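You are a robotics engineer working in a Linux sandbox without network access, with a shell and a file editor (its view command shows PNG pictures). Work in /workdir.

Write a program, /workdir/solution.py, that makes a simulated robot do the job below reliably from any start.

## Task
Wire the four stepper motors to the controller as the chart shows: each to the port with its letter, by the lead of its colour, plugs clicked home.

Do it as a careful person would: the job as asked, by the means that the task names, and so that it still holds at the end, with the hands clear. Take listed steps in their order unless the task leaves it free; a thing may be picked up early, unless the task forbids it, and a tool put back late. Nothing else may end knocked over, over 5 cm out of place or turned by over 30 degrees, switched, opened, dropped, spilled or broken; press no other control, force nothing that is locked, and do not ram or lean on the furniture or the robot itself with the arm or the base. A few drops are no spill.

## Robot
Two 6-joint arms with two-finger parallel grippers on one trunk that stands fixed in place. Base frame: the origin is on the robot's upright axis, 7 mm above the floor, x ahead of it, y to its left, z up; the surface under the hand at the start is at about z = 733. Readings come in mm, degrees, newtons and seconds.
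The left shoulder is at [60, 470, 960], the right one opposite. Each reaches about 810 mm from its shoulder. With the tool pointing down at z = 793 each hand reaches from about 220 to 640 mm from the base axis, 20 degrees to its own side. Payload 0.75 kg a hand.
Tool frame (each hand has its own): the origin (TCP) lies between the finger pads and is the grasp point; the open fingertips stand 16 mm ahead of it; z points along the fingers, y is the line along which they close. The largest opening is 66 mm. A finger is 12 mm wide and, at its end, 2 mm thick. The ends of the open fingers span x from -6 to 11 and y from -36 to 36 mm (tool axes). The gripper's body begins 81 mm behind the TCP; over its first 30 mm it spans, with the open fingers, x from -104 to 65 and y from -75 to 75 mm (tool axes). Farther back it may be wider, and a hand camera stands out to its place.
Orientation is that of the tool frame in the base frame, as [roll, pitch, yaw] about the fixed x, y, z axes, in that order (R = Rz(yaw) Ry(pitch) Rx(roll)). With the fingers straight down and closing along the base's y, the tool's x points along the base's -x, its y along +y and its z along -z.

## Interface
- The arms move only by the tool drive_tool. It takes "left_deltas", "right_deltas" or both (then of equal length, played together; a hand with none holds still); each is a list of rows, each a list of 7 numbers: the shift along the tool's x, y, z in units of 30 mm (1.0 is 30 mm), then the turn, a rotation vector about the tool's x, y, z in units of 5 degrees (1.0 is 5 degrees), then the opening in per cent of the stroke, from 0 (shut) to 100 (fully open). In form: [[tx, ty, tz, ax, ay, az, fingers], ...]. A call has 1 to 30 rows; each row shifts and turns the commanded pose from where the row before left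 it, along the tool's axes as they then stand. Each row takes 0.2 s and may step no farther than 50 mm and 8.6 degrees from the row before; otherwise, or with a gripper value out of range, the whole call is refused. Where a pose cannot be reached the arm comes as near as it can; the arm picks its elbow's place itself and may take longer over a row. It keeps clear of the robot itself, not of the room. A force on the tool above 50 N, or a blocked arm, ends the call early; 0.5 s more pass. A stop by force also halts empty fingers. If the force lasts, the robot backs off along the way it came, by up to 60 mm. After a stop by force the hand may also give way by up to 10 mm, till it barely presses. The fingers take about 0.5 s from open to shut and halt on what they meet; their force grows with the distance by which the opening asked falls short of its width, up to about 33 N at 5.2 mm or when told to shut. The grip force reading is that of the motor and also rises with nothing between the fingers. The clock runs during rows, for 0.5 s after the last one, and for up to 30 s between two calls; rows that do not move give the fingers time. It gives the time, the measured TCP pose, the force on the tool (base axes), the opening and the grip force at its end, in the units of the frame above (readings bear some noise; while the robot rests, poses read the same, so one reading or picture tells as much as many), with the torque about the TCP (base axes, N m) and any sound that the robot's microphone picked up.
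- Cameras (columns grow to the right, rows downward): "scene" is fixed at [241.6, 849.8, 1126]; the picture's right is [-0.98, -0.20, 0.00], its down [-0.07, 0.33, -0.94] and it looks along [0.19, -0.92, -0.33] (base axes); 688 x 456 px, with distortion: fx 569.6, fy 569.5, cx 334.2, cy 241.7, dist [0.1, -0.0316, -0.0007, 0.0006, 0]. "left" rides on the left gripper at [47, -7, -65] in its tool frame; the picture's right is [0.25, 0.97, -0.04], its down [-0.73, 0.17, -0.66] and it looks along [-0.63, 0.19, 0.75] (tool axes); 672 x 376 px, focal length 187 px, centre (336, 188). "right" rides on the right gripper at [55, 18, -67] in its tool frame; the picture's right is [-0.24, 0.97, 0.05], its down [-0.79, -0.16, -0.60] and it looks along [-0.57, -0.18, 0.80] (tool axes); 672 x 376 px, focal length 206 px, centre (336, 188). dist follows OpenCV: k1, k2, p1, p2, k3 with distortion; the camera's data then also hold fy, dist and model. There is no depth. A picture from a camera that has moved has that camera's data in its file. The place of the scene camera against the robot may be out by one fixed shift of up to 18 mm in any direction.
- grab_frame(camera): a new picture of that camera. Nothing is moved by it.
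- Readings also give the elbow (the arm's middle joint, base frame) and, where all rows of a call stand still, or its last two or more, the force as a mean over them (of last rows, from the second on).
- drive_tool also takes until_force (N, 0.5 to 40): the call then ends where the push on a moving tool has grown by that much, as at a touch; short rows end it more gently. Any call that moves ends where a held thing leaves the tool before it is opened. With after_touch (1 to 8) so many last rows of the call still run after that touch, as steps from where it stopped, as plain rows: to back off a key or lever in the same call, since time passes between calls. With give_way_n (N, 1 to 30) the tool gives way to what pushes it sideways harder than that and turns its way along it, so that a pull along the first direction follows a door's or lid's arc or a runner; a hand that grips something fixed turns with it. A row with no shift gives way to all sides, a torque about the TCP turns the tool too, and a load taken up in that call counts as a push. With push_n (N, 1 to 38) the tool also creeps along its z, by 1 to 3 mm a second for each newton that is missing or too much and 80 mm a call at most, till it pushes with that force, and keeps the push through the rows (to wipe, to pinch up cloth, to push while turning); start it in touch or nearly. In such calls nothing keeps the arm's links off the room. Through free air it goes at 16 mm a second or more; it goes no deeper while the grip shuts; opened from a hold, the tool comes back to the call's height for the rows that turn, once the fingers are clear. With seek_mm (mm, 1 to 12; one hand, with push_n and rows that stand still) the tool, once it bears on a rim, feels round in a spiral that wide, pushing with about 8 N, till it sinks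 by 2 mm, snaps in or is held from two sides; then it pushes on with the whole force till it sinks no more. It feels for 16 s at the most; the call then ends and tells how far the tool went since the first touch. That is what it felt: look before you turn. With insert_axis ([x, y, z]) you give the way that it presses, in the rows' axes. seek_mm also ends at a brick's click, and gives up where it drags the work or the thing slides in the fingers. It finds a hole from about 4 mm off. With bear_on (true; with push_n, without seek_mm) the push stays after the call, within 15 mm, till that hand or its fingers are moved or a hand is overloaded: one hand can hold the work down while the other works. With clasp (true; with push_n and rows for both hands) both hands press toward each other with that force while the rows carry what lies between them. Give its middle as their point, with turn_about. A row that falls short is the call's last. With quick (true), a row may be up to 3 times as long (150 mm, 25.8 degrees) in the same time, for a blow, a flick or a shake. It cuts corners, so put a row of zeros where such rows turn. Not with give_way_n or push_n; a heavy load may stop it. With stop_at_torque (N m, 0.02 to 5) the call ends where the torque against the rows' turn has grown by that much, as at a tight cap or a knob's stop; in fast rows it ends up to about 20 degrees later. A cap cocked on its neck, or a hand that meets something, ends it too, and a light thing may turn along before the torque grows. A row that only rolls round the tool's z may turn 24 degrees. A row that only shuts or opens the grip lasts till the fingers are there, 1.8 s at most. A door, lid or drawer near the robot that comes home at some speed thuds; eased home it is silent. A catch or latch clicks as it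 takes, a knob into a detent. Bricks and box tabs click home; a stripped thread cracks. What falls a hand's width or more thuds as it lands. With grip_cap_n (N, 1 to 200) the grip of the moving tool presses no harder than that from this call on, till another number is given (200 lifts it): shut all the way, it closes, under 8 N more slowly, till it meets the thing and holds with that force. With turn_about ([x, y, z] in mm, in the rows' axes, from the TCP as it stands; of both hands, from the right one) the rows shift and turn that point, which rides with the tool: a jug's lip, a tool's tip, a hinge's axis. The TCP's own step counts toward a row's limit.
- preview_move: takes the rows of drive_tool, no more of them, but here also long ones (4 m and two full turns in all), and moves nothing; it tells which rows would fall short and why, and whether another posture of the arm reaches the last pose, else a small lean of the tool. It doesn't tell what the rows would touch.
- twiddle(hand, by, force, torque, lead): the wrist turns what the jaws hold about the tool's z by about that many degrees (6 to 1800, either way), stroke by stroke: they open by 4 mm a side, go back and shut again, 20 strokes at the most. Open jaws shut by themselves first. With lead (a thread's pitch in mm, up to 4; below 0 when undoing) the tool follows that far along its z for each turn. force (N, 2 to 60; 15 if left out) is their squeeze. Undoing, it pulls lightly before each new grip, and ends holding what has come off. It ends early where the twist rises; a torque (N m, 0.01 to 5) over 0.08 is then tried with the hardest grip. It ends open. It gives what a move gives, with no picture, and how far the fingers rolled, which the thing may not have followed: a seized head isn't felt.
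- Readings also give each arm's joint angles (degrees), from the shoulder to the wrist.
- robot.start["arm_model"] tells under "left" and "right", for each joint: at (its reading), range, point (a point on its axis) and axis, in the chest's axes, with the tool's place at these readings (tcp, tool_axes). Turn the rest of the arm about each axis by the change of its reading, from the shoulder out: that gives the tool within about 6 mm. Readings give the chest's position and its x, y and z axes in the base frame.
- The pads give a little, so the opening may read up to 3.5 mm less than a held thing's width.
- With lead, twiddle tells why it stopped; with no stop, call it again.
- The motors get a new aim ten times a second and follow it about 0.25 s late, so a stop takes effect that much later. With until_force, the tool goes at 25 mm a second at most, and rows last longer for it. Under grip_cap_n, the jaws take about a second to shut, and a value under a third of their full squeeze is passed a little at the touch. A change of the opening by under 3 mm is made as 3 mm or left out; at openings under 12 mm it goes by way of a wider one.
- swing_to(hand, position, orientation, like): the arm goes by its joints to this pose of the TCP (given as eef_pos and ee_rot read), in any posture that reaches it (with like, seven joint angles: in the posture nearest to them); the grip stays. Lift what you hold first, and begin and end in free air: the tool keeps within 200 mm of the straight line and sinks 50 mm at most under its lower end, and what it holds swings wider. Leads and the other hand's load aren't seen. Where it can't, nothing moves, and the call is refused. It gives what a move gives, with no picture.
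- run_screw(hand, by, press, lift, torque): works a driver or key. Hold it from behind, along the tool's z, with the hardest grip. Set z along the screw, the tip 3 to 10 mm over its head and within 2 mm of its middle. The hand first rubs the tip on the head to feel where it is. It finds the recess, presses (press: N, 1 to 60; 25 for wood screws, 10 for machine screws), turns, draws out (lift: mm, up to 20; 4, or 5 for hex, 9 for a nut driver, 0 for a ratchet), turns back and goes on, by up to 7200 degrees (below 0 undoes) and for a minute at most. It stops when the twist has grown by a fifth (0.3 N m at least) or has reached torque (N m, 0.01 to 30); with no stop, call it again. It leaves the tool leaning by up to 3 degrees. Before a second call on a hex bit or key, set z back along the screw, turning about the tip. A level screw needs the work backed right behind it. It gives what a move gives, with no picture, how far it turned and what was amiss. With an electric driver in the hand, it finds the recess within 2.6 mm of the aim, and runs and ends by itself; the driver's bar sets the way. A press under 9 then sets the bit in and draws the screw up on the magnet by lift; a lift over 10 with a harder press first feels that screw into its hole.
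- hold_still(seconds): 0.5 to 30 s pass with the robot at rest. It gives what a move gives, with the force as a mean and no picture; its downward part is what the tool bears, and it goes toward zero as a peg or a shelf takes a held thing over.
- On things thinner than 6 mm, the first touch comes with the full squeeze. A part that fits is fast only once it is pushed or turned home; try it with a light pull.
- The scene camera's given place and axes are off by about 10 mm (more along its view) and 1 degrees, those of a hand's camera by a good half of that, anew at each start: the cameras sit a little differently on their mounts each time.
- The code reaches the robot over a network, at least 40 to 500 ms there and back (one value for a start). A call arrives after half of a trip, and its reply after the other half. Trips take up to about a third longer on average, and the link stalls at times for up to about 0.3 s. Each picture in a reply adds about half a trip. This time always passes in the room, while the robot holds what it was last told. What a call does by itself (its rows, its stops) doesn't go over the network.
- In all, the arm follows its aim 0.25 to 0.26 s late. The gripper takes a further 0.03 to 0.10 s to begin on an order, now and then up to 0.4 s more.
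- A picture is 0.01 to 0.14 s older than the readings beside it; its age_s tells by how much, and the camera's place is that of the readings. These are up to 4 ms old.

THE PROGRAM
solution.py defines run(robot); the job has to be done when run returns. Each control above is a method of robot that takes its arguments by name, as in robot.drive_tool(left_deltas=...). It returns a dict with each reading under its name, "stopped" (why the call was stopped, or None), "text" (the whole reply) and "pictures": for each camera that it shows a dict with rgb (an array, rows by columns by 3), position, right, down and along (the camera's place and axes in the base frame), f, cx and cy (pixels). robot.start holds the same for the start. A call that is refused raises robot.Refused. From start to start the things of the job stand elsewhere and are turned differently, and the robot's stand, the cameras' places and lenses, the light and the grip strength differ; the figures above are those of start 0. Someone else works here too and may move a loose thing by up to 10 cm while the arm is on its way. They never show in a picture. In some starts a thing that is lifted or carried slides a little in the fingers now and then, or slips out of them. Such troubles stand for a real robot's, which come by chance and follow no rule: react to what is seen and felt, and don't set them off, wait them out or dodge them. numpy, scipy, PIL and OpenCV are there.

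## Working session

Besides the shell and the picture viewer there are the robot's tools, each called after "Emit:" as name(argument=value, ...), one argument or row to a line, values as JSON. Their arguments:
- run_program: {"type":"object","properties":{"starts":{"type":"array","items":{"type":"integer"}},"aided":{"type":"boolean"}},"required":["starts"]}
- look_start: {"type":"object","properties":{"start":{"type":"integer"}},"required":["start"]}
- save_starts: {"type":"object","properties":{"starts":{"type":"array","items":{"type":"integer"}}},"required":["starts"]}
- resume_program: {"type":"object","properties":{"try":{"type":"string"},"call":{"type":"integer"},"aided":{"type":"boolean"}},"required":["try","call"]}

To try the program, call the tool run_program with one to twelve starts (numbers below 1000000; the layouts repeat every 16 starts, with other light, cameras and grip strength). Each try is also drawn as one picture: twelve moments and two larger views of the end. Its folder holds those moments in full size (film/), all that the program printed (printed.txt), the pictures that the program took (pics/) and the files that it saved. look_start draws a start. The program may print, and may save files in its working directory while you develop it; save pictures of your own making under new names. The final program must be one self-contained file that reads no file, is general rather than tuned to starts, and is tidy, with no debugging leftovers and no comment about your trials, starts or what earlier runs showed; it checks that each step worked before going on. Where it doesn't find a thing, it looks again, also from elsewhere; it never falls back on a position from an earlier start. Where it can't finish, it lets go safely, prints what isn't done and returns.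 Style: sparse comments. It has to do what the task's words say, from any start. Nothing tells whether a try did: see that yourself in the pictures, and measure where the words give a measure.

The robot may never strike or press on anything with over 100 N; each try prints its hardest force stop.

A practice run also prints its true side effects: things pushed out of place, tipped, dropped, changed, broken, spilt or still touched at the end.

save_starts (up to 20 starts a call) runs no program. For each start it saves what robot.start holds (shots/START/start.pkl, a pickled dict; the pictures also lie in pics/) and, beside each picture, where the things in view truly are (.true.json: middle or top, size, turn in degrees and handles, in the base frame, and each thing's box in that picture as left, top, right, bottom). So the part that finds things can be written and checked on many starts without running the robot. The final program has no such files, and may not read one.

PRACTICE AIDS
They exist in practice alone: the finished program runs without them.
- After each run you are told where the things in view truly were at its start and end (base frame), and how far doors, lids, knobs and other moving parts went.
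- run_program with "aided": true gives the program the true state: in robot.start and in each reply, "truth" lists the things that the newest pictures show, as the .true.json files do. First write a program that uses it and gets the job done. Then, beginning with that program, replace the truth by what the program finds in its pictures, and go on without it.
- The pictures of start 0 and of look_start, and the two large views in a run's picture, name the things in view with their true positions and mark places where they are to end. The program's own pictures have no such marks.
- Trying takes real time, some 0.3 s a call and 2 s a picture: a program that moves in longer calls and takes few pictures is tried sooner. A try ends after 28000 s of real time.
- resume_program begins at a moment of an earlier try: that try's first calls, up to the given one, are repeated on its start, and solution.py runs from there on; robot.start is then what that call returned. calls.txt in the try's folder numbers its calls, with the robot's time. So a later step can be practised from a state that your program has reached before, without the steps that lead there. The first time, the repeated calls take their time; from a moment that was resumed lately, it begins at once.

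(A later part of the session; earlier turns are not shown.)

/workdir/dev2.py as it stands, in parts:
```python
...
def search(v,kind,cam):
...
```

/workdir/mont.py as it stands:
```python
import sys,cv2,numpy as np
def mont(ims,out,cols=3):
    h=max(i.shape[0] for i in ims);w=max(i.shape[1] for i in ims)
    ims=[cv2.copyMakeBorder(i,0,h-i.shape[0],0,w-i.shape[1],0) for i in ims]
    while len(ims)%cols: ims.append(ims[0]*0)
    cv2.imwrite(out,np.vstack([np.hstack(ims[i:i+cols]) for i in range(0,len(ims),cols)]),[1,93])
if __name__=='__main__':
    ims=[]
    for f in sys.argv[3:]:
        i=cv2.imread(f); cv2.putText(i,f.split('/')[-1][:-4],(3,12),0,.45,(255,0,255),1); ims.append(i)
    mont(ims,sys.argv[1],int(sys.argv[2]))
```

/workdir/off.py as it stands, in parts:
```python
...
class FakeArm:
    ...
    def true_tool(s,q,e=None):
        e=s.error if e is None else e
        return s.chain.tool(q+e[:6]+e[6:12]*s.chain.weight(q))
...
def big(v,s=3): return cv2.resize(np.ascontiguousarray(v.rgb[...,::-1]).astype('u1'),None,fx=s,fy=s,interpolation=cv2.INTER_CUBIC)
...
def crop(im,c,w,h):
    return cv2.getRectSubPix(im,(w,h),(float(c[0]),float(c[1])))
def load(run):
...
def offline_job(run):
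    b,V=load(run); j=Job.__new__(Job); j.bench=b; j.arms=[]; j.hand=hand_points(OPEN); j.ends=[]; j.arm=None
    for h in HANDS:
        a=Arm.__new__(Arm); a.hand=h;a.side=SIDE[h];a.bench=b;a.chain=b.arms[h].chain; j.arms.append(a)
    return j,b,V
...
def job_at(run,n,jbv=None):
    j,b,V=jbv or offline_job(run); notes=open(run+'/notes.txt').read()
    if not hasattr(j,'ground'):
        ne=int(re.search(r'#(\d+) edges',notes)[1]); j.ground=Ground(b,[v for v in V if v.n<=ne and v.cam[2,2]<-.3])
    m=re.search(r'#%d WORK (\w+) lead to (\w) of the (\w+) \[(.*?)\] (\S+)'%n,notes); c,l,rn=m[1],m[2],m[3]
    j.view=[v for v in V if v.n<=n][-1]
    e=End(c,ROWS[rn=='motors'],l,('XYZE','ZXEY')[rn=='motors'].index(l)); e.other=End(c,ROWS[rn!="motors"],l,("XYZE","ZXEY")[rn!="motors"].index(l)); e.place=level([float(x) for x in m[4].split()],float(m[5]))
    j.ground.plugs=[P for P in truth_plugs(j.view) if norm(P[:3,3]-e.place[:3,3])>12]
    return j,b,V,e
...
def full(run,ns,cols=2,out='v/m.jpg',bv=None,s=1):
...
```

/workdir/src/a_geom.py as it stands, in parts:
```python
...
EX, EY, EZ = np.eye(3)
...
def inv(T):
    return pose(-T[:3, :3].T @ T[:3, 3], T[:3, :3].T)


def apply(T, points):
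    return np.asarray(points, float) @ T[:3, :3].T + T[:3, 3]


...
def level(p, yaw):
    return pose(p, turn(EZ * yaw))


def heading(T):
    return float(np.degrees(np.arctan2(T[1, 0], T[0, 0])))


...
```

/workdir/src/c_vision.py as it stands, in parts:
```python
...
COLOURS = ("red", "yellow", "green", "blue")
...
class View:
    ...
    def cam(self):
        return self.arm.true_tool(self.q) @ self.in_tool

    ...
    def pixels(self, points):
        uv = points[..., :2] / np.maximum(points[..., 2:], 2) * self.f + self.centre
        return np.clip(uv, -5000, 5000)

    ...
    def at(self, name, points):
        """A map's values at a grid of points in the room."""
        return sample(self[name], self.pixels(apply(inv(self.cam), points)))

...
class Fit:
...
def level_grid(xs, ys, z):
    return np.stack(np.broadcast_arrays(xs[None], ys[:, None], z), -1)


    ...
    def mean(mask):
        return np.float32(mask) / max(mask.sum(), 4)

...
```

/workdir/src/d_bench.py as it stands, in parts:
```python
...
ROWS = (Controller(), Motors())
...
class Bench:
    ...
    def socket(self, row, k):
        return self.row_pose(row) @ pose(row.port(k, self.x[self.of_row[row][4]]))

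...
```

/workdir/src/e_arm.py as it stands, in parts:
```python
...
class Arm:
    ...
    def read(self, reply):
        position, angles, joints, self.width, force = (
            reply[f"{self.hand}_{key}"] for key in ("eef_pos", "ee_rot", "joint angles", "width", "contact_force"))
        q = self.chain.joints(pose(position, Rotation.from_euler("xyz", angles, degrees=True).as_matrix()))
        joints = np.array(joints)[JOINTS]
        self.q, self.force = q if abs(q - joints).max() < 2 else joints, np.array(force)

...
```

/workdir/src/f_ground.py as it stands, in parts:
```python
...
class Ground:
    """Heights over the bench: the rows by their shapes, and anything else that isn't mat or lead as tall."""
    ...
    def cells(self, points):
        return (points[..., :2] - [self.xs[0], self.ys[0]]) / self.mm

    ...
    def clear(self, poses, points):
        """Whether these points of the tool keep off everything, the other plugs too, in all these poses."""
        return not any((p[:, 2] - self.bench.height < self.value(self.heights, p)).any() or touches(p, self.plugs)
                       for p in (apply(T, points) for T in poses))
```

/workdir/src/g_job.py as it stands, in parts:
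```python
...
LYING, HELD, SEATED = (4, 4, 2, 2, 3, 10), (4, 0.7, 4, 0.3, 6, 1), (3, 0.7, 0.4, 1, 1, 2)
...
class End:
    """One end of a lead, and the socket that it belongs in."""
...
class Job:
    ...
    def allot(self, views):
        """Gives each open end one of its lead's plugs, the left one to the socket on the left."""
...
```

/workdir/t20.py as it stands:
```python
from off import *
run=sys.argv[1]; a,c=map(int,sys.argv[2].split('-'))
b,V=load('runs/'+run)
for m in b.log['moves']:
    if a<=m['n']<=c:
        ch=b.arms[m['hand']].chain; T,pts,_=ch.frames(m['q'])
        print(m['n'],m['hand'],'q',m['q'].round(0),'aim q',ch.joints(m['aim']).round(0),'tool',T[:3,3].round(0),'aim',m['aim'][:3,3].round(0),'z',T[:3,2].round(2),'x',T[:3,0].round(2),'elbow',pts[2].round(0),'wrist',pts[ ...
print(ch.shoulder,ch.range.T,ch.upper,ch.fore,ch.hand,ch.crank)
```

```bash
cd /workdir && grep -n "WORK\|TROUBLE\|drag\|TEXT\|INSERT\|GAP\|CORD\| at " runs/020_start16/notes.txt | cut -c1-190; grep -n -B22 -A3 "TROUBLE the right" runs/020_start16/notes.txt | cut -c1-190
```

```text
46: 122.3 #60 at red lead to X of the controller (array([415.94, 359.29, 739.95]), 124)
47: 122.3 #60 at red lead to X of the motors (array([ 497.66, -121.56,  739.95]), -108)
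48: 122.3 #60 at yellow lead to Y of the controller (array([280.68, 290.14, 739.95]), 92)
49: 122.3 #60 at yellow lead to Y of the motors (array([ 384.12, -218.95,  739.95]), -84)
50: 122.3 #60 at green lead to Z of the controller (array([393.36, 383.08, 739.95]), 92)
51: 122.3 #60 at green lead to Z of the motors (array([ 265.  , -116.4 ,  739.95]), -116)
52: 122.3 #60 at blue lead to E of the controller (array([479.14, 387.85, 739.95]), 108)
53: 122.3 #60 at blue lead to E of the motors (array([431.81, -84.62, 739.95]), -140)
60: 129.8 #62 WORK blue lead to E of the controller [478.21 388.87 740.06] 105.61 DRAG None None
61: 129.8 #62 drag 49.03 [492.5  342.24 735.06] [432.5  238.32 735.06] left -30 35
74: 155.5 #80 WORK blue lead to E of the controller [420.94 314.11 740.06] 97.42 DRAG None None
75: 155.5 #80 drag 48.96 [428.58 266.01 735.06] [428.58 206.01 735.06] left 0 0
87: 196.0 #98 WORK blue lead to E of the controller [415.92 268.72 740.06] 94.0 PLUG left 40
130: 246.2 #135 TEXT ['heard: snap']
133: 249.6 #137 INSERT True 9.1 [ 42.71  40.46  96.19 -63.81  30.36 -76.71]
137: 254.2 #141 GAP blue lead to E of the controller 0.13 True
148: 265.7 #147 WORK blue lead to E of the motors [ 459.72 -224.1   740.06] -100.17 PLUG right 34
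184: 306.2 #175 TEXT ['heard: snap']
187: 309.1 #177 INSERT True 8.73 [  45.68   53.88   65.76  -31.5    41.74 -114.7 ]
191: 313.9 #181 GAP blue lead to E of the motors 0.86 True
198: 322.4 #185 WORK red lead to X of the controller [398.84 313.04 740.06] 99.89 PLUG left 40
229: 353.6 #209 TEXT ['heard: snap']
233: 356.6 #211 INSERT True 9.21 [ 27.58  30.72 117.24 -94.71  18.44 -56.17]
237: 361.0 #215 GAP red lead to X of the controller 0.45 True
242: 369.7 #219 WORK red lead to X of the motors [ 521.7  -121.8   740.06] -70.76 DRAG None None
243: 369.7 #219 drag 84.76 [484.9  -45.62 735.06] [432.94 -15.62 735.06] left 0 35
252: 425.7 #242 WORK red lead to X of the motors [480.77 -84.82 740.06] -60.26 MOVE right 10
258: 442.6 #255 TEXT ['stopped in row 3 (right hand): the force on the tool passed its limit at 50 N (the readings are from after the stop); the commanded pose is now the measured one']
259: 442.6 #255 TROUBLE the right arm was stopped (stopped in row 3 (right hand): the force on the tool passed its limit at 50 N (the readings are from after the stop); the commanded pose is
264: 454.2 #262 WORK red lead to X of the motors [ 473.98 -107.76  740.06] -63.21 MOVE right 25
267: 462.8 #266 TEXT ['heard: pop']
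274: 485.0 #282 TROUBLE its plug isn't in the socket
278: 496.2 #287 GAP blue lead to E of the controller 0.24 True
282: 501.8 #291 GAP red lead to X of the controller 0.66 True
285: 507.4 #294 WORK red lead to X of the motors [471.07 -11.23 740.06] -18.9 PLUG right 40
323: 554.2 #325 TEXT ['heard: snap']
326: 557.1 #327 INSERT True 9.0 [  51.33   61.65   52.92  -38.75   44.46 -107.17]
330: 561.9 #331 GAP red lead to X of the motors 0.45 True
335: 567.4 #334 WORK green lead to Z of the motors [ 263.49 -118.82  740.06] -114.41 MOVE right 25
345: 600.0 #356 WORK green lead to Z of the motors [473.96 -42.27 740.06] -33.51 PLUG left 40
387: 642.8 #386 TEXT ['heard: snap']
390: 645.9 #388 INSERT True 8.41 [  49.15   55.62   60.92  -33.46   47.76 -105.35]
394: 650.2 #392 GAP green lead to Z of the motors 0.55 True
399: 655.8 #395 WORK green lead to Z of the controller [408.3  431.74 740.06] 67.25 PLUG left 40
434: 691.1 #422 TEXT ['heard: snap']
437: 694.5 #424 INSERT True 8.85 [ 38.15  37.47 104.74 -75.66  25.02 -67.67]
441: 699.1 #428 GAP green lead to Z of the controller 0.06 True
444: 707.0 #432 WORK yellow lead to Y of the motors [ 385.32 -218.78  740.06] -80.23 PLUG right 40
481: 748.4 #461 TEXT ['heard: snap']
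484: 751.2 #463 INSERT True 9.05 [ 41.26  45.73  87.06 -59.37  26.7  -88.69]
488: 756.2 #467 GAP yellow lead to Y of the motors 0.57 True
491: 764.4 #471 WORK yellow lead to Y of the controller [284.73 252.75 740.06] 97.13 PLUG left 40
526: 801.9 #498 TEXT ['heard: snap']
529: 805.3 #500 INSERT True 8.54 [ 33.    34.08 111.74 -85.38  20.94 -61.4 ]
533: 809.6 #504 GAP yellow lead to Y of the controller 0.67 True
534: 833.4 #520 at blue lead to E of the motors (array([543.29,   3.81, 739.95]), 28)
537: 841.7 #523 WORK blue lead to E of the motors [543.29   3.81 739.95] 28.0 DRAG False False
538: 841.7 #523 drag 57.72 [496.09 -29.05 735.06] [392.17 -89.05 735.06] right 30 20
541: 872.8 #536 TEXT ['heard: pop']
545: 892.2 #543 GAP yellow lead to Y of the motors 0.92 True
549: 897.5 #547 GAP red lead to X of the motors 0.5 True
553: 910.2 #552 GAP green lead to Z of the motors 0.72 True
557: 915.3 #556 GAP blue lead to E of the controller 0.29 True
561: 919.8 #560 GAP green lead to Z of the controller 0.04 True
565: 924.5 #564 TROUBLE its plug isn't in the socket
569: 929.1 #568 GAP red lead to X of the controller 0.69 True
572: 938.2 #572 WORK blue lead to E of the motors [400.72 -26.81 740.06] 114.53 MOVE left 10
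580: 986.1 #593 WORK blue lead to E of the motors [427.36  13.45 740.06] 29.55 PLUG right 40
586:1004.6 #604 TROUBLE the fingers didn't get its plug alone
587:1032.7 #622 at yellow lead to Y of the controller (array([496.95, 236.47, 739.95]), 28)
588:1032.7 #622 at blue lead to E of the motors (array([433.12,   8.36, 739.95]), 36)
591:1037.2 #624 WORK yellow lead to Y of the controller [496.33 235.68 740.06] 20.7 PLUG left 40
600:1043.8 #629 TROUBLE its plug has gone
607:1052.8 #636 WORK yellow lead to Y of the controller [496.64 235.62 740.06] 18.59 DRAG False False
608:1052.8 #636 drag 56.42 [450.85 203.05 735.06] [372.9  158.05 735.06] left 0 0
611:1067.0 #643 TROUBLE the fingers didn't get its cord alone
614:1077.6 #648 WORK yellow lead to Y of the controller [490.87 236.36 740.06] 16.65 DRAG False False
615:1077.6 #648 drag 89.58 [430.68 170.21 735.06] [378.71 140.21 735.06] left 0 0
620:1112.8 #665 WORK yellow lead to Y of the controller [419.36 222.73 740.06] 25.34 PLUG left 40
653:1143.5 #689 TEXT ['heard: snap']
656:1146.9 #691 INSERT True 8.7 [  35.17   35.33  114.89 -106.45   27.93  -38.66]
660:1151.0 #695 GAP yellow lead to Y of the controller 0.47 True
663:1156.0 #698 WORK blue lead to E of the motors [452.34  22.15 740.06] 37.51 PLUG right 40
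716:1226.2 #750 TEXT ['heard: snap']
719:1229.2 #752 INSERT True 8.18 [ 47.46  51.42  73.98 -50.29  35.35 -97.88]
723:1234.2 #756 GAP blue lead to E of the motors 0.32 True
727:1238.9 #760 GAP yellow lead to Y of the motors 1.07 True
731:1243.7 #764 GAP blue lead to E of the motors 0.34 True
735:1248.4 #768 GAP red lead to X of the motors 0.52 True
739:1261.0 #773 GAP green lead to Z of the motors 0.82 True
743:1266.1 #777 GAP blue lead to E of the controller 0.36 True
747:1271.1 #781 GAP green lead to Z of the controller 0.32 True
751:1275.8 #785 GAP yellow lead to Y of the controller 0.7 True
755:1280.6 #789 GAP red lead to X of the controller 0.76 True
237- 361.0 #215 GAP red lead to X of the controller 0.45 True
238- 369.7 #219   plug 32 1.0 1.0 [ 0.25 -0.37  0.98 -1.3  -2.47 -2.79]
239- 369.7 #219   plug 24 0.8 1.0 [-1.64  6.71  2.54 -5.07 -1.52  3.91]
240- 369.7 #219   plug 30 0.91 1.01 [ 0.64  0.11  0.67  0.89 -0.41  2.86]
241- 369.7 #219   plug 22 0.73 1.02 [-0.33 -1.54  1.73 -2.05  2.75 -2.57]
242- 369.7 #219 WORK red lead to X of the motors [ 521.7  -121.8   740.06] -70.76 DRAG None None
243- 369.7 #219 drag 84.76 [484.9  -45.62 735.06] [432.94 -15.62 735.06] left 0 35
244- 397.3 #229   down 1 [-0.48  1.43 -1.13] [-11.1  11.1   7.1]
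245- 398.2 #230   down 3 [-0.29  1.22 -1.13] [-11.9  14.4   8.5]
246- 399.2 #231   down 5 [ 0.02  0.83 -1.33] [-16.5  17.7  12.4]
247- 400.7 #232 cord width 2.7
248- 425.7 #242   plug 30 0.88 0.56 [-0.14 -0.11  0.7  -1.14 -1.07 -0.27]
249- 425.7 #242   plug 17 0.61 0.54 [-0.92  4.24  1.6  -4.84 -1.06  3.93]
250- 425.7 #242   plug 40 0.93 1.0 [ 0.39 -0.04  0.84  1.48 -0.09  4.1 ]
251- 425.7 #242   plug 28 0.7 0.99 [-1.72 -0.44  1.54  0.54  1.9  -4.4 ]
252- 425.7 #242 WORK red lead to X of the motors [480.77 -84.82 740.06] -60.26 MOVE right 10
253- 430.5 #245   plug 38 0.95 0.58 [-1.04 -1.03 -0.85 -3.02  0.4   0.12]
254- 430.5 #245   plug 27 0.6 0.59 [ 5.83 12.42  1.89 -6.82  2.6  -7.86]
255- 433.1 #247   plug 57 0.9 0.61 [ 0.31 -0.1  -0.09 -2.61  2.82  0.32]
256- 433.1 #247   plug 21 0.35 0.63 [ 0.87 -2.23 -0.94 -9.54  7.46 -9.02]
257- 440.0 #253 width 17.17 clearance 5.5
258- 442.6 #255 TEXT ['stopped in row 3 (right hand): the force on the tool passed its limit at 50 N (the readings are from after the stop); the commanded pose is now the measured one']
259: 442.6 #255 TROUBLE the right arm was stopped (stopped in row 3 (right hand): the force on the tool passed its limit at 50 N (the readings are from after the stop); the commanded pose is
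260- 454.2 #262   plug 32 0.91 1.0 [ 0.05 -0.6   1.   -0.91 -1.49 -3.23]
261- 454.2 #262   plug 18 0.6 1.0 [-0.33  2.98  0.69 -3.7   1.56  4.81]
262- 454.2 #262   plug 0 0.0 0.0 [-0.  0. -0.  0.  0.  0.]
```

```bash
cd /workdir && grep -n "WORK\|TROUBLE\|drag\|CORD\| at " runs/020_start22/notes.txt | cut -c1-170; grep -n -B8 "TROUBLE" runs/020_start22/notes.txt | cut -c1-150
```

```text
46: 119.3 #60 at red lead to X of the controller (array([481.52, 177.43, 739.41]), 100)
47: 119.3 #60 at red lead to X of the motors (array([ 395.38, -331.89,  739.41]), -116)
48: 119.3 #60 at yellow lead to Y of the controller (array([435.79, 226.97, 739.41]), 60)
49: 119.3 #60 at yellow lead to Y of the motors (array([ 472.87, -271.95,  739.41]), -84)
50: 119.3 #60 at green lead to Z of the controller (array([339.55, 246.91, 739.41]), 68)
51: 119.3 #60 at green lead to Z of the motors (array([ 302.41, -264.69,  739.41]), -92)
52: 119.3 #60 at blue lead to E of the controller (array([546.44, 165.55, 739.41]), 84)
53: 119.3 #60 at blue lead to E of the motors (array([ 416.18, -324.75,  739.41]), -148)
62: 127.5 #63 WORK blue lead to E of the motors [ 417.12 -325.33  739.8 ] -145.17 DRAG None None
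63: 127.5 #63 drag 49.27 [ 457.32 -297.28  734.8 ] [ 397.32 -193.36  734.8 ] right 0 0
74: 169.9 #80 WORK blue lead to E of the motors [ 353.96 -228.46  739.8 ] -151.0 PLUG right 34
124: 227.4 #118 WORK blue lead to E of the controller [542.27 201.68 739.8 ] 93.64 DRAG None None
125: 227.4 #118 drag 287.12 [474.25 -77.22 734.8 ] [ 370.33 -137.22  734.8 ] right 0 0
137: 260.8 #137 WORK blue lead to E of the controller [522.22 107.18 739.8 ] 55.29 DRAG None None
138: 260.8 #137 drag 48.96 [496.    66.14 734.8 ] [418.06  21.14 734.8 ] left 0 20
149: 282.2 #152 WORK blue lead to E of the controller [458.37  50.58 739.8 ] 41.62 PLUG left 28
199: 326.6 #187 WORK yellow lead to Y of the controller [435.2  200.07 739.8 ] 69.7 MOVE left 10
215: 353.0 #208 WORK yellow lead to Y of the controller [465.45 123.48 739.8 ] 18.48 PLUG left 40
266: 406.4 #247 WORK red lead to X of the motors [ 395.48 -329.65  739.8 ] -99.09 PLUG right 40
321: 464.1 #293 WORK yellow lead to Y of the motors [ 428.48 -285.46  739.8 ] -70.73 PLUG right 40
368: 536.6 #348 at red lead to X of the controller (array([501.96, 139.17, 739.41]), 92)
369: 536.6 #348 at green lead to Z of the controller (array([338.16, 246.98, 739.41]), 76)
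370: 536.6 #348 at green lead to Z of the motors (array([ 305.  , -271.36,  739.41]), -76)
373: 544.6 #351 WORK red lead to X of the controller [502.06 139.12 739.8 ] 91.18 DRAG None None
374: 544.6 #351 drag 58.23 [496.42  81.38 734.8 ] [444.46  51.38 734.8 ] left 0 20
380: 565.5 #367 WORK red lead to X of the controller [480.37 103.62 739.8 ] 57.72 PLUG left 28
387: 571.4 #372 TROUBLE its plug has gone
390: 578.9 #377 WORK red lead to X of the controller [480.52 104.   739.8 ] 57.64 PLUG left 28
397: 585.7 #382 TROUBLE its plug has gone
400: 592.4 #387 WORK red lead to X of the controller [480.38 103.83 739.8 ] 57.25 DRAG False False
401: 592.4 #387 drag 83.88 [416.99  49.13 734.8 ] [365.03  19.13 734.8 ] left 0 0
406: 613.8 #403 WORK green lead to Z of the controller [337.51 245.73 739.8 ] 74.02 PLUG left 40
451: 663.7 #440 WORK green lead to Z of the motors [ 304.14 -273.63  739.8 ] -80.64 PLUG right 40
497: 717.9 #480 WORK red lead to X of the controller [469.76  42.79 739.8 ] 7.83 PLUG left 40
379- 565.5 #367   plug 19 0.58 0.53 [-1.22  7.26 -3.26  6.14 -0.78  2.71]
380- 565.5 #367 WORK red lead to X of the controller [480.37 103.62 739.8 ] 57.72 PLUG left 28
381- 569.1 #370   plug 43 0.9 0.3 [-0.18  0.84  0.92  2.26  3.5  -2.65]
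382- 569.1 #370   plug 32 0.7 0.07 [-2.27 14.26 -2.2   7.8  -5.21 -6.54]
383- 571.4 #372   plug 47 0.73 0.41 [-1.04  0.2   1.38  3.55  9.81 -4.69]
384- 571.4 #372   plug 28 0.45 0.21 [ -4.65   9.87  -3.84   2.82  -1.42 -22.85]
385- 571.4 #372   plug 45 0.7 0.4 [-0.84  0.03  0.9   2.94  9.95  0.29]
386- 571.4 #372   plug 32 0.49 0.07 [ -5.28  11.94  -1.46   4.52  -5.82 -22.78]
387: 571.4 #372 TROUBLE its plug has gone
--
389- 578.9 #377   plug 20 0.65 0.89 [ 0.05  1.39 -2.44  3.01 -0.29  2.42]
390- 578.9 #377 WORK red lead to X of the controller [480.52 104.   739.8 ] 57.64 PLUG left 28
391- 583.4 #380   plug 44 0.92 0.31 [-0.8   0.78  0.75  2.59  2.92 -2.47]
392- 583.4 #380   plug 28 0.65 0.24 [-0.96 14.27 -1.83  8.7  -2.79  4.48]
393- 585.7 #382   plug 38 0.67 0.34 [-0.59 -0.45 -0.35  2.07  8.08 -3.2 ]
394- 585.7 #382   plug 26 0.44 -0.1 [ -4.7   10.92  -0.9    4.4   -9.16 -20.06]
395- 585.7 #382   plug 41 0.75 0.35 [-0.38 -0.51 -0.69  2.37  8.34  1.32]
396- 585.7 #382   plug 25 0.48 -0.21 [ -1.    -4.7    3.11   0.3   -0.46 -11.95]
397: 585.7 #382 TROUBLE its plug has gone
```

```bash
cd /workdir && python3 - <<'E'
from off import *
full('runs/020_start16',[219,242,247,262,523,648],out='v/m.jpg')
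full('runs/020_start22',[370,372],out='v/m2.jpg')
E
sed -n 262,275p runs/020_start16/notes.txt | cut -c1-150; python3 t20.py 020_start16 253-270
```

```text
 454.2 #262   plug 0 0.0 0.0 [-0.  0. -0.  0.  0.  0.]
 454.2 #262   plug 0 0.0 0.0 [-0.  0. -0.  0.  0.  0.]
 454.2 #262 WORK red lead to X of the motors [ 473.98 -107.76  740.06] -63.21 MOVE right 25
 460.1 #265   plug 37 0.86 1.0 [-0.04  0.22  0.7  -2.08 -1.43 -2.28]
 460.1 #265   plug 22 0.56 1.0 [-0.55  9.23 -0.04 -5.64  2.05 -2.  ]
 462.8 #266 TEXT ['heard: pop']
 462.8 #267   plug 61 0.9 0.45 [ 0.59  0.99 -0.16 -2.16 -1.58  5.31]
 462.8 #267   plug 32 0.52 0.5 [ 4.07 11.79  0.24 -4.93  6.47 -1.67]
 468.1 #271 width 16.96 clearance 5.5
 485.0 #282 sight right motors (257, 0.96, array([-0.05, -0.19, -0.05, -0.04, -0.14, -0.01]))
 485.0 #282   plug 0 0.0 0.0 [ 0. -0.  0.  0.  0.  0.]
 485.0 #282   plug 0 0.0 0.0 [-0.  0.  0.  0.  0.  0.]
 485.0 #282 TROUBLE its plug isn't in the socket
 496.2 #287 sight left controller (264, 0.99, array([ 0.02,  0.14, -0.25,  0.05, -0.31, -0.02]))
253 right q [ 47.  65.  42.  -9.  79. -72.] aim q [ 46.  65.  43.  -9.  78. -72.] tool [471. -78. 753.] aim [473. -84. 747.] z [ 0.05 -0.16 -0.99] x [ 0.51 -0.85  0.17] elbow [ 264. -254. 1034.] wrist [462. -45. 950.]
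254 right q [ 45.  60.  41.  -8.  85. -74.] aim q [ 45.  56.  41.  -9.  87. -74.] tool [480. -90. 807.] aim [481. -87. 843.] z [ 0.04 -0.17 -0.99] x [ 0.51 -0.85  0.16] elbow [ 265. -265. 1058.] wrist [ 473.  -57. 1004.]
255 right q [ 45.  59.  45.  -9.  82. -78.] aim q [  51.   41.   71.  -10.   67. -100.] tool [477. -95. 794.] aim [415. -80. 837.] z [ 0.03 -0.17 -0.98] x [ 0.56 -0.81  0.16] elbow [ 264. -266. 1062.] wrist [470. -60. 991.]
256 right q [ 45.  54.  55.  -9.  75. -75.] aim q [ 47.  52.  57.  -9.  76. -75.] tool [ 468. -102.  792.] aim [447. -95. 803.] z [ 0.07 -0.15 -0.99] x [ 0.54 -0.83  0.17] elbow [ 256. -272. 1087.] wrist [455. -71. 989.]
257 right q [ 46.  57.  56. -10.  71. -74.] aim q [ 47.  58.  57. -10.  71. -74.] tool [467. -98. 763.] aim [451. -96. 749.] z [ 0.09 -0.15 -0.98] x [ 0.54 -0.82  0.18] elbow [ 257. -266. 1075.] wrist [450. -67. 959.]
258 right q [ 46.  57.  56. -10.  71. -73.] aim q [ 47.  58.  57. -10.  71. -74.] tool [462. -97. 759.] aim [451. -96. 749.] z [ 0.08 -0.16 -0.98] x [ 0.54 -0.82  0.18] elbow [ 256. -264. 1073.] wrist [447. -65. 956.]
259 right q [ 46.  54.  55. -11.  76. -74.] aim q [ 48.  51.  55. -10.  77. -74.] tool [463. -99. 799.] aim [454. -89. 821.] z [ 0.08 -0.18 -0.98] x [ 0.54 -0.82  0.19] elbow [ 251. -270. 1090.] wrist [447. -64. 995.]
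260 right q [ 48.  47.  49. -10.  89. -75.] aim q [ 48.  46.  49. -10.  88. -76.] tool [448. -93. 888.] aim [452. -91. 903.] z [ 0.06 -0.18 -0.98] x [ 0.55 -0.81  0.19] elbow [ 235. -277. 1119.] wrist [ 435.  -56. 1084.]
261 right q [  52.   21.   99.  -22.   44. -129.] aim q [  52.   20.  100.  -21.   43. -131.] tool [ 393. -120.  886.] aim [ 397. -123.  890.] z [ 0.38  0.08 -0.92] x [0.89 0.24 0.39] elbow [ 158. -342. 1220.] wrist [ 317. -136. 1070.]
263 right q [ 50.  56.  37. -21. 100. -70.] aim q [ 49.  56.  37. -21.  99. -69.] tool [ 463. -105.  884.] aim [ 467. -107.  882.] z [ 0.13 -0.39 -0.91] x [ 0.44 -0.8   0.41] elbow [ 242. -255. 1079.] wrist [ 436.  -26. 1066.]
264 right q [ 50.  58.  43. -21.  91. -66.] aim q [ 49.  58.  44. -22.  90. -66.] tool [ 465. -106.  829.] aim [ 468. -110.  823.] z [ 0.15 -0.39 -0.91] x [ 0.43 -0.8   0.41] elbow [ 245. -252. 1068.] wrist [ 436.  -28. 1010.]
266 right q [ 51.  65.  40. -21.  88. -64.] aim q [ 51.  64.  42. -22.  86. -64.] tool [461. -94. 773.] aim [461. -91. 772.] z [ 0.15 -0.39 -0.91] x [ 0.44 -0.8   0.42] elbow [ 248. -240. 1034.] wrist [431. -16. 955.]
268 right q [ 50.  65.  41. -21.  87. -64.] aim q [ 50.  65.  42. -22.  85. -64.] tool [465. -96. 768.] aim [ 467. -100.  764.] z [ 0.15 -0.39 -0.91] x [ 0.43 -0.8   0.41] elbow [ 250. -241. 1032.] wrist [434. -19. 950.]
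269 right q [ 50.  66.  41. -21.  86. -63.] aim q [ 50.  66.  42. -22.  84. -63.] tool [465. -97. 759.] aim [ 467. -101.  754.] z [ 0.15 -0.39 -0.91] x [ 0.43 -0.8   0.41] elbow [ 251. -240. 1027.] wrist [434. -19. 941.]
270 right q [ 50.  66.  41. -21.  86. -63.] aim q [ 50.  66.  42. -22.  84. -63.] tool [465. -97. 755.] aim [ 467. -101.  750.] z [ 0.15 -0.39 -0.91] x [ 0.43 -0.8   0.41] elbow [ 251. -240. 1025.] wrist [434. -20. 937.]
[  60. -470.  960.] [[-175. -104.    2. -175. -105. -175.]
 [ 175.   70.  178.  175.  126.  175.]] 305.89114076743056 300.01804945702855 199.75912995405224 11.23499368115203
```

View /workdir/v/m.jpg

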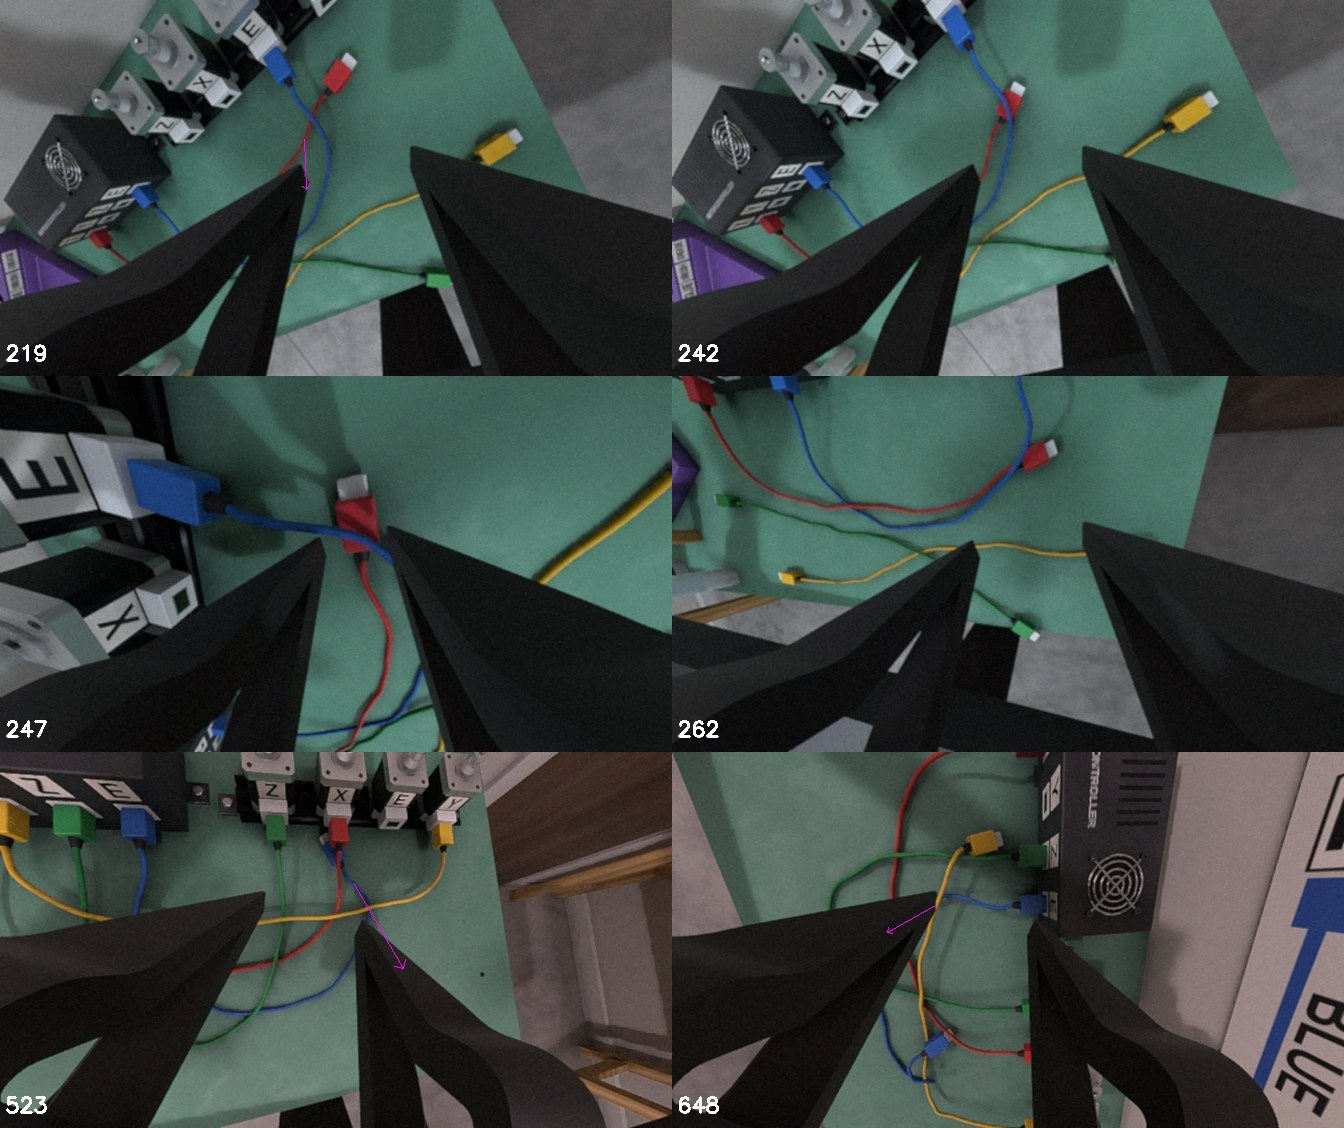

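View /workdir/v/m2.jpg

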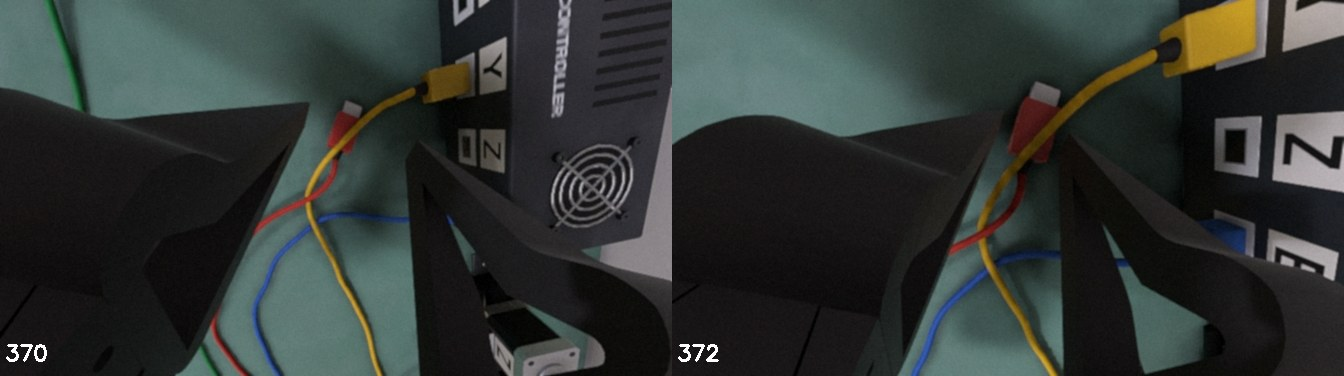

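```bash
cd /workdir && cat > t33.py <<'E'
from off import *
ims=[]
for run in sys.argv[1:]:
    notes=open(run+'/notes.txt').read()
    if 'edges' not in notes: continue
    j,b,V=offline_job(run); ne=int(re.search(r'#(\d+) edges',notes)[1]); W=[v for v in V if v.n<=ne and v.cam[2,2]<-.3]
    for r in ROWS: r.taken=set()
    g=j.ground=Ground(b,W); sc=[v for v in W if v.width<50 and v.arm.true_tool(v.q)[2,2]<-.8]
    for c,l in zip(COLOURS,'XYZE'):
        e=[End(c,r,l,o.index(l)) for r,o in zip(ROWS,('XYZE','ZXEY'))]; e[0].other,e[1].other=e[::-1]; j.ends+=e
    j.allot(sc)
    im=np.dstack([np.uint8(np.clip(g.heights,0,100)+40*(g.inland>0))]*3); A={};B={}
    for c,col,e in zip(COLOURS,[(0,0,255),(0,255,255),(0,255,0),(255,128,0)],j.ends[::2]):
        cord=g.cord(c,sc); im[cord]=col; p=apply(inv(b.frame),g.grid[cord]); B[c[0]]=round(p[(p[:,1]<210)&(p[:,1]>-240)&(p[:,0]<0),0].mean())
        A[c[0]]=round(np.mean([apply(inv(b.frame),x.place[:3,3])[0] for x in (e,e.other)]))
        for x in (e,e.other): cv2.circle(im,tuple(g.cells(j.socket(x)[:3,3]+EX*12).astype(int).tolist()),3,col,-1)
    print(run[5:],sorted(A.items(),key=lambda k:-k[1]),sorted(B.items(),key=lambda k:-k[1]))
    im=np.ascontiguousarray(im.transpose(1,0,2)[::-1,::-1][20:180,50:370]); cv2.putText(im,run[9:],(2,12),0,.4,(255,255,255)); ims.append(im)
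while len(ims)%4: ims.append(ims[0]*0)
cv2.imwrite('v/m.png',np.vstack([np.hstack(ims[i:i+4]) for i in range(0,len(ims),4)]))
E
python3 t33.py runs/017* runs/018* runs/020_start1[34568]
```

```text
017_start1 [('r', -28), ('b', -124), ('y', -201), ('g', -240)] [('r', -25), ('b', -152), ('y', -202), ('g', -256)]
017_start12 [('r', -17), ('b', -127), ('y', -191), ('g', -235)] [('r', -76), ('b', -166), ('y', -189), ('g', -218)]
017_start3 [('b', -70), ('r', -122), ('y', -193), ('g', -265)] [('r', -118), ('b', -128), ('y', -200), ('g', -228)]
017_start4 [('r', -87), ('b', -158), ('g', -229), ('y', -253)] [('r', -93), ('b', -184), ('g', -225), ('y', -228)]
018_start11 [('r', -83), ('b', -105), ('y', -191), ('g', -200)] [('r', -56), ('b', -89), ('g', -192), ('y', -215)]
018_start5 [('r', -19), ('b', -93), ('g', -203), ('y', -210)] [('r', -40), ('b', -87), ('y', -165), ('g', -225)]
018_start6 [('b', -45), ('y', -84), ('r', -96), ('g', -216)] [('b', -32), ('r', -92), ('y', -98), ('g', -224)]
018_start7 [('r', -53), ('b', -57), ('y', -213), ('g', -254)] [('b', -61), ('r', -71), ('y', -181), ('g', -263)]
018_start8 [('b', -83), ('r', -167), ('y', -197), ('g', -284)] [('b', -46), ('y', -150), ('r', -152), ('g', -237)]
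018_start9 [('r', -58), ('y', -109), ('b', -124), ('g', -254)] [('r', -30), ('y', -104), ('b', -143), ('g', -224)]
020_start13 [('r', -77), ('b', -125), ('y', -198), ('g', -255)] [('r', -68), ('b', -110), ('y', -197), ('g', -241)]
020_start14 [('r', -65), ('b', -146), ('y', -161), ('g', -239)] [('r', -51), ('b', -150), ('y', -174), ('g', -184)]
020_start15 [('y', -80), ('r', -147), ('b', -201), ('g', -281)] [('y', -51), ('r', -103), ('b', -186), ('g', -236)]
020_start16 [('b', -88), ('r', -90), ('g', -216), ('y', -220)] [('r', -42), ('b', -66), ('g', -211), ('y', -225)]
020_start18 [('r', -134), ('y', -189), ('b', -207), ('g', -223)] [('r', -73), ('b', -195), ('y', -215), ('g', -234)]
```

View /workdir/v/m.png

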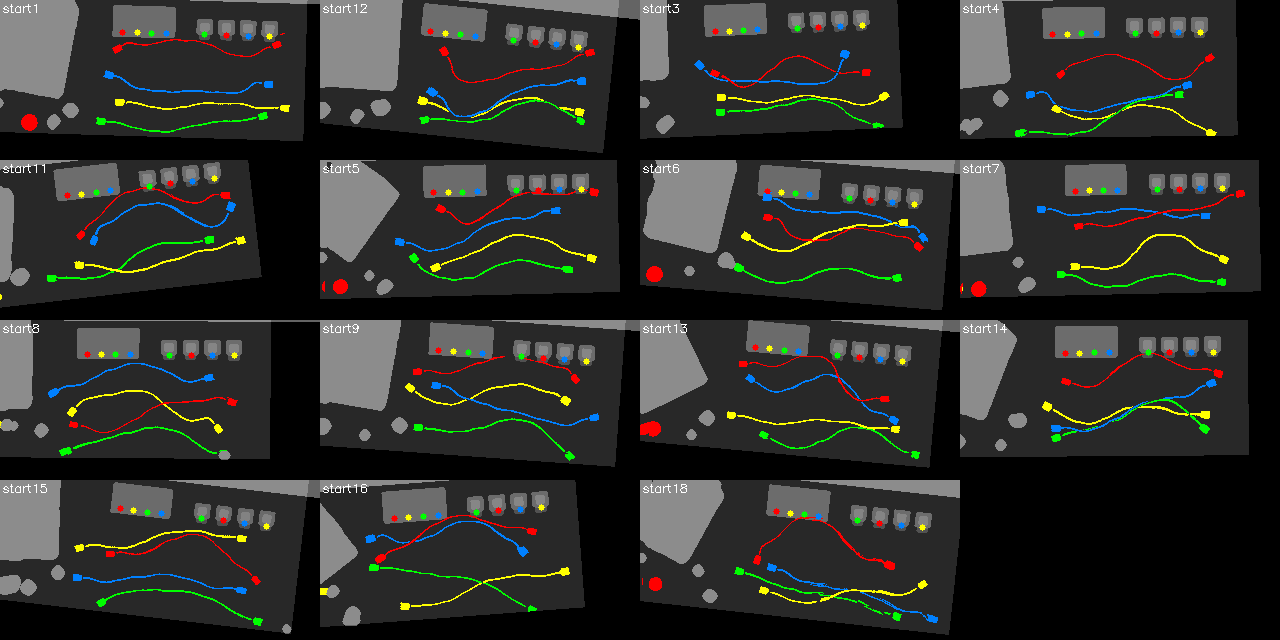

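```bash
cd /workdir && cat > t34.py <<'E'
from off import *
ims=[];N=0
for run in sys.argv[1:]:
    b,V=load(run)
    for v,l in zip(V,b.log['views']):
        for col,g,sp,P,x in l.get('plugs',[])[:1]:
            if tuple(sp)!=LYING: continue
            b.x=x; P=level(np.r_[P[:2,3],b.height+7],heading(P)); N+=1
            patch=apply(P,level_grid(np.arange(-25.0,5),np.arange(-6.0,7),6))
            own=v.at(col,patch).mean()
            s=sum(v.at(c,patch).mean() for c in COLOURS if c!=col)
            if s>0.02 and own>0.2:
                im=crop(big(v,2),v.pixels(apply(inv(v.cam)@P,-10*EX))*2,160,160); cv2.putText(im,'%s %d %.2f'%(run[14:],v.n,s),(2,12),0,.45,(255,255,255)); ims.append((s,im))
        v.maps.clear()
print(N,len(ims)); ims=[im for s,im in sorted(ims,key=lambda k:k[0])]
while len(ims)%8: ims.append(ims[0]*0)
cv2.imwrite('v/m.jpg',np.vstack([np.hstack(ims[i:i+8]) for i in range(0,len(ims),8)]))
E
python3 t34.py runs/017* runs/018* runs/020*
```

```text
588 23
```

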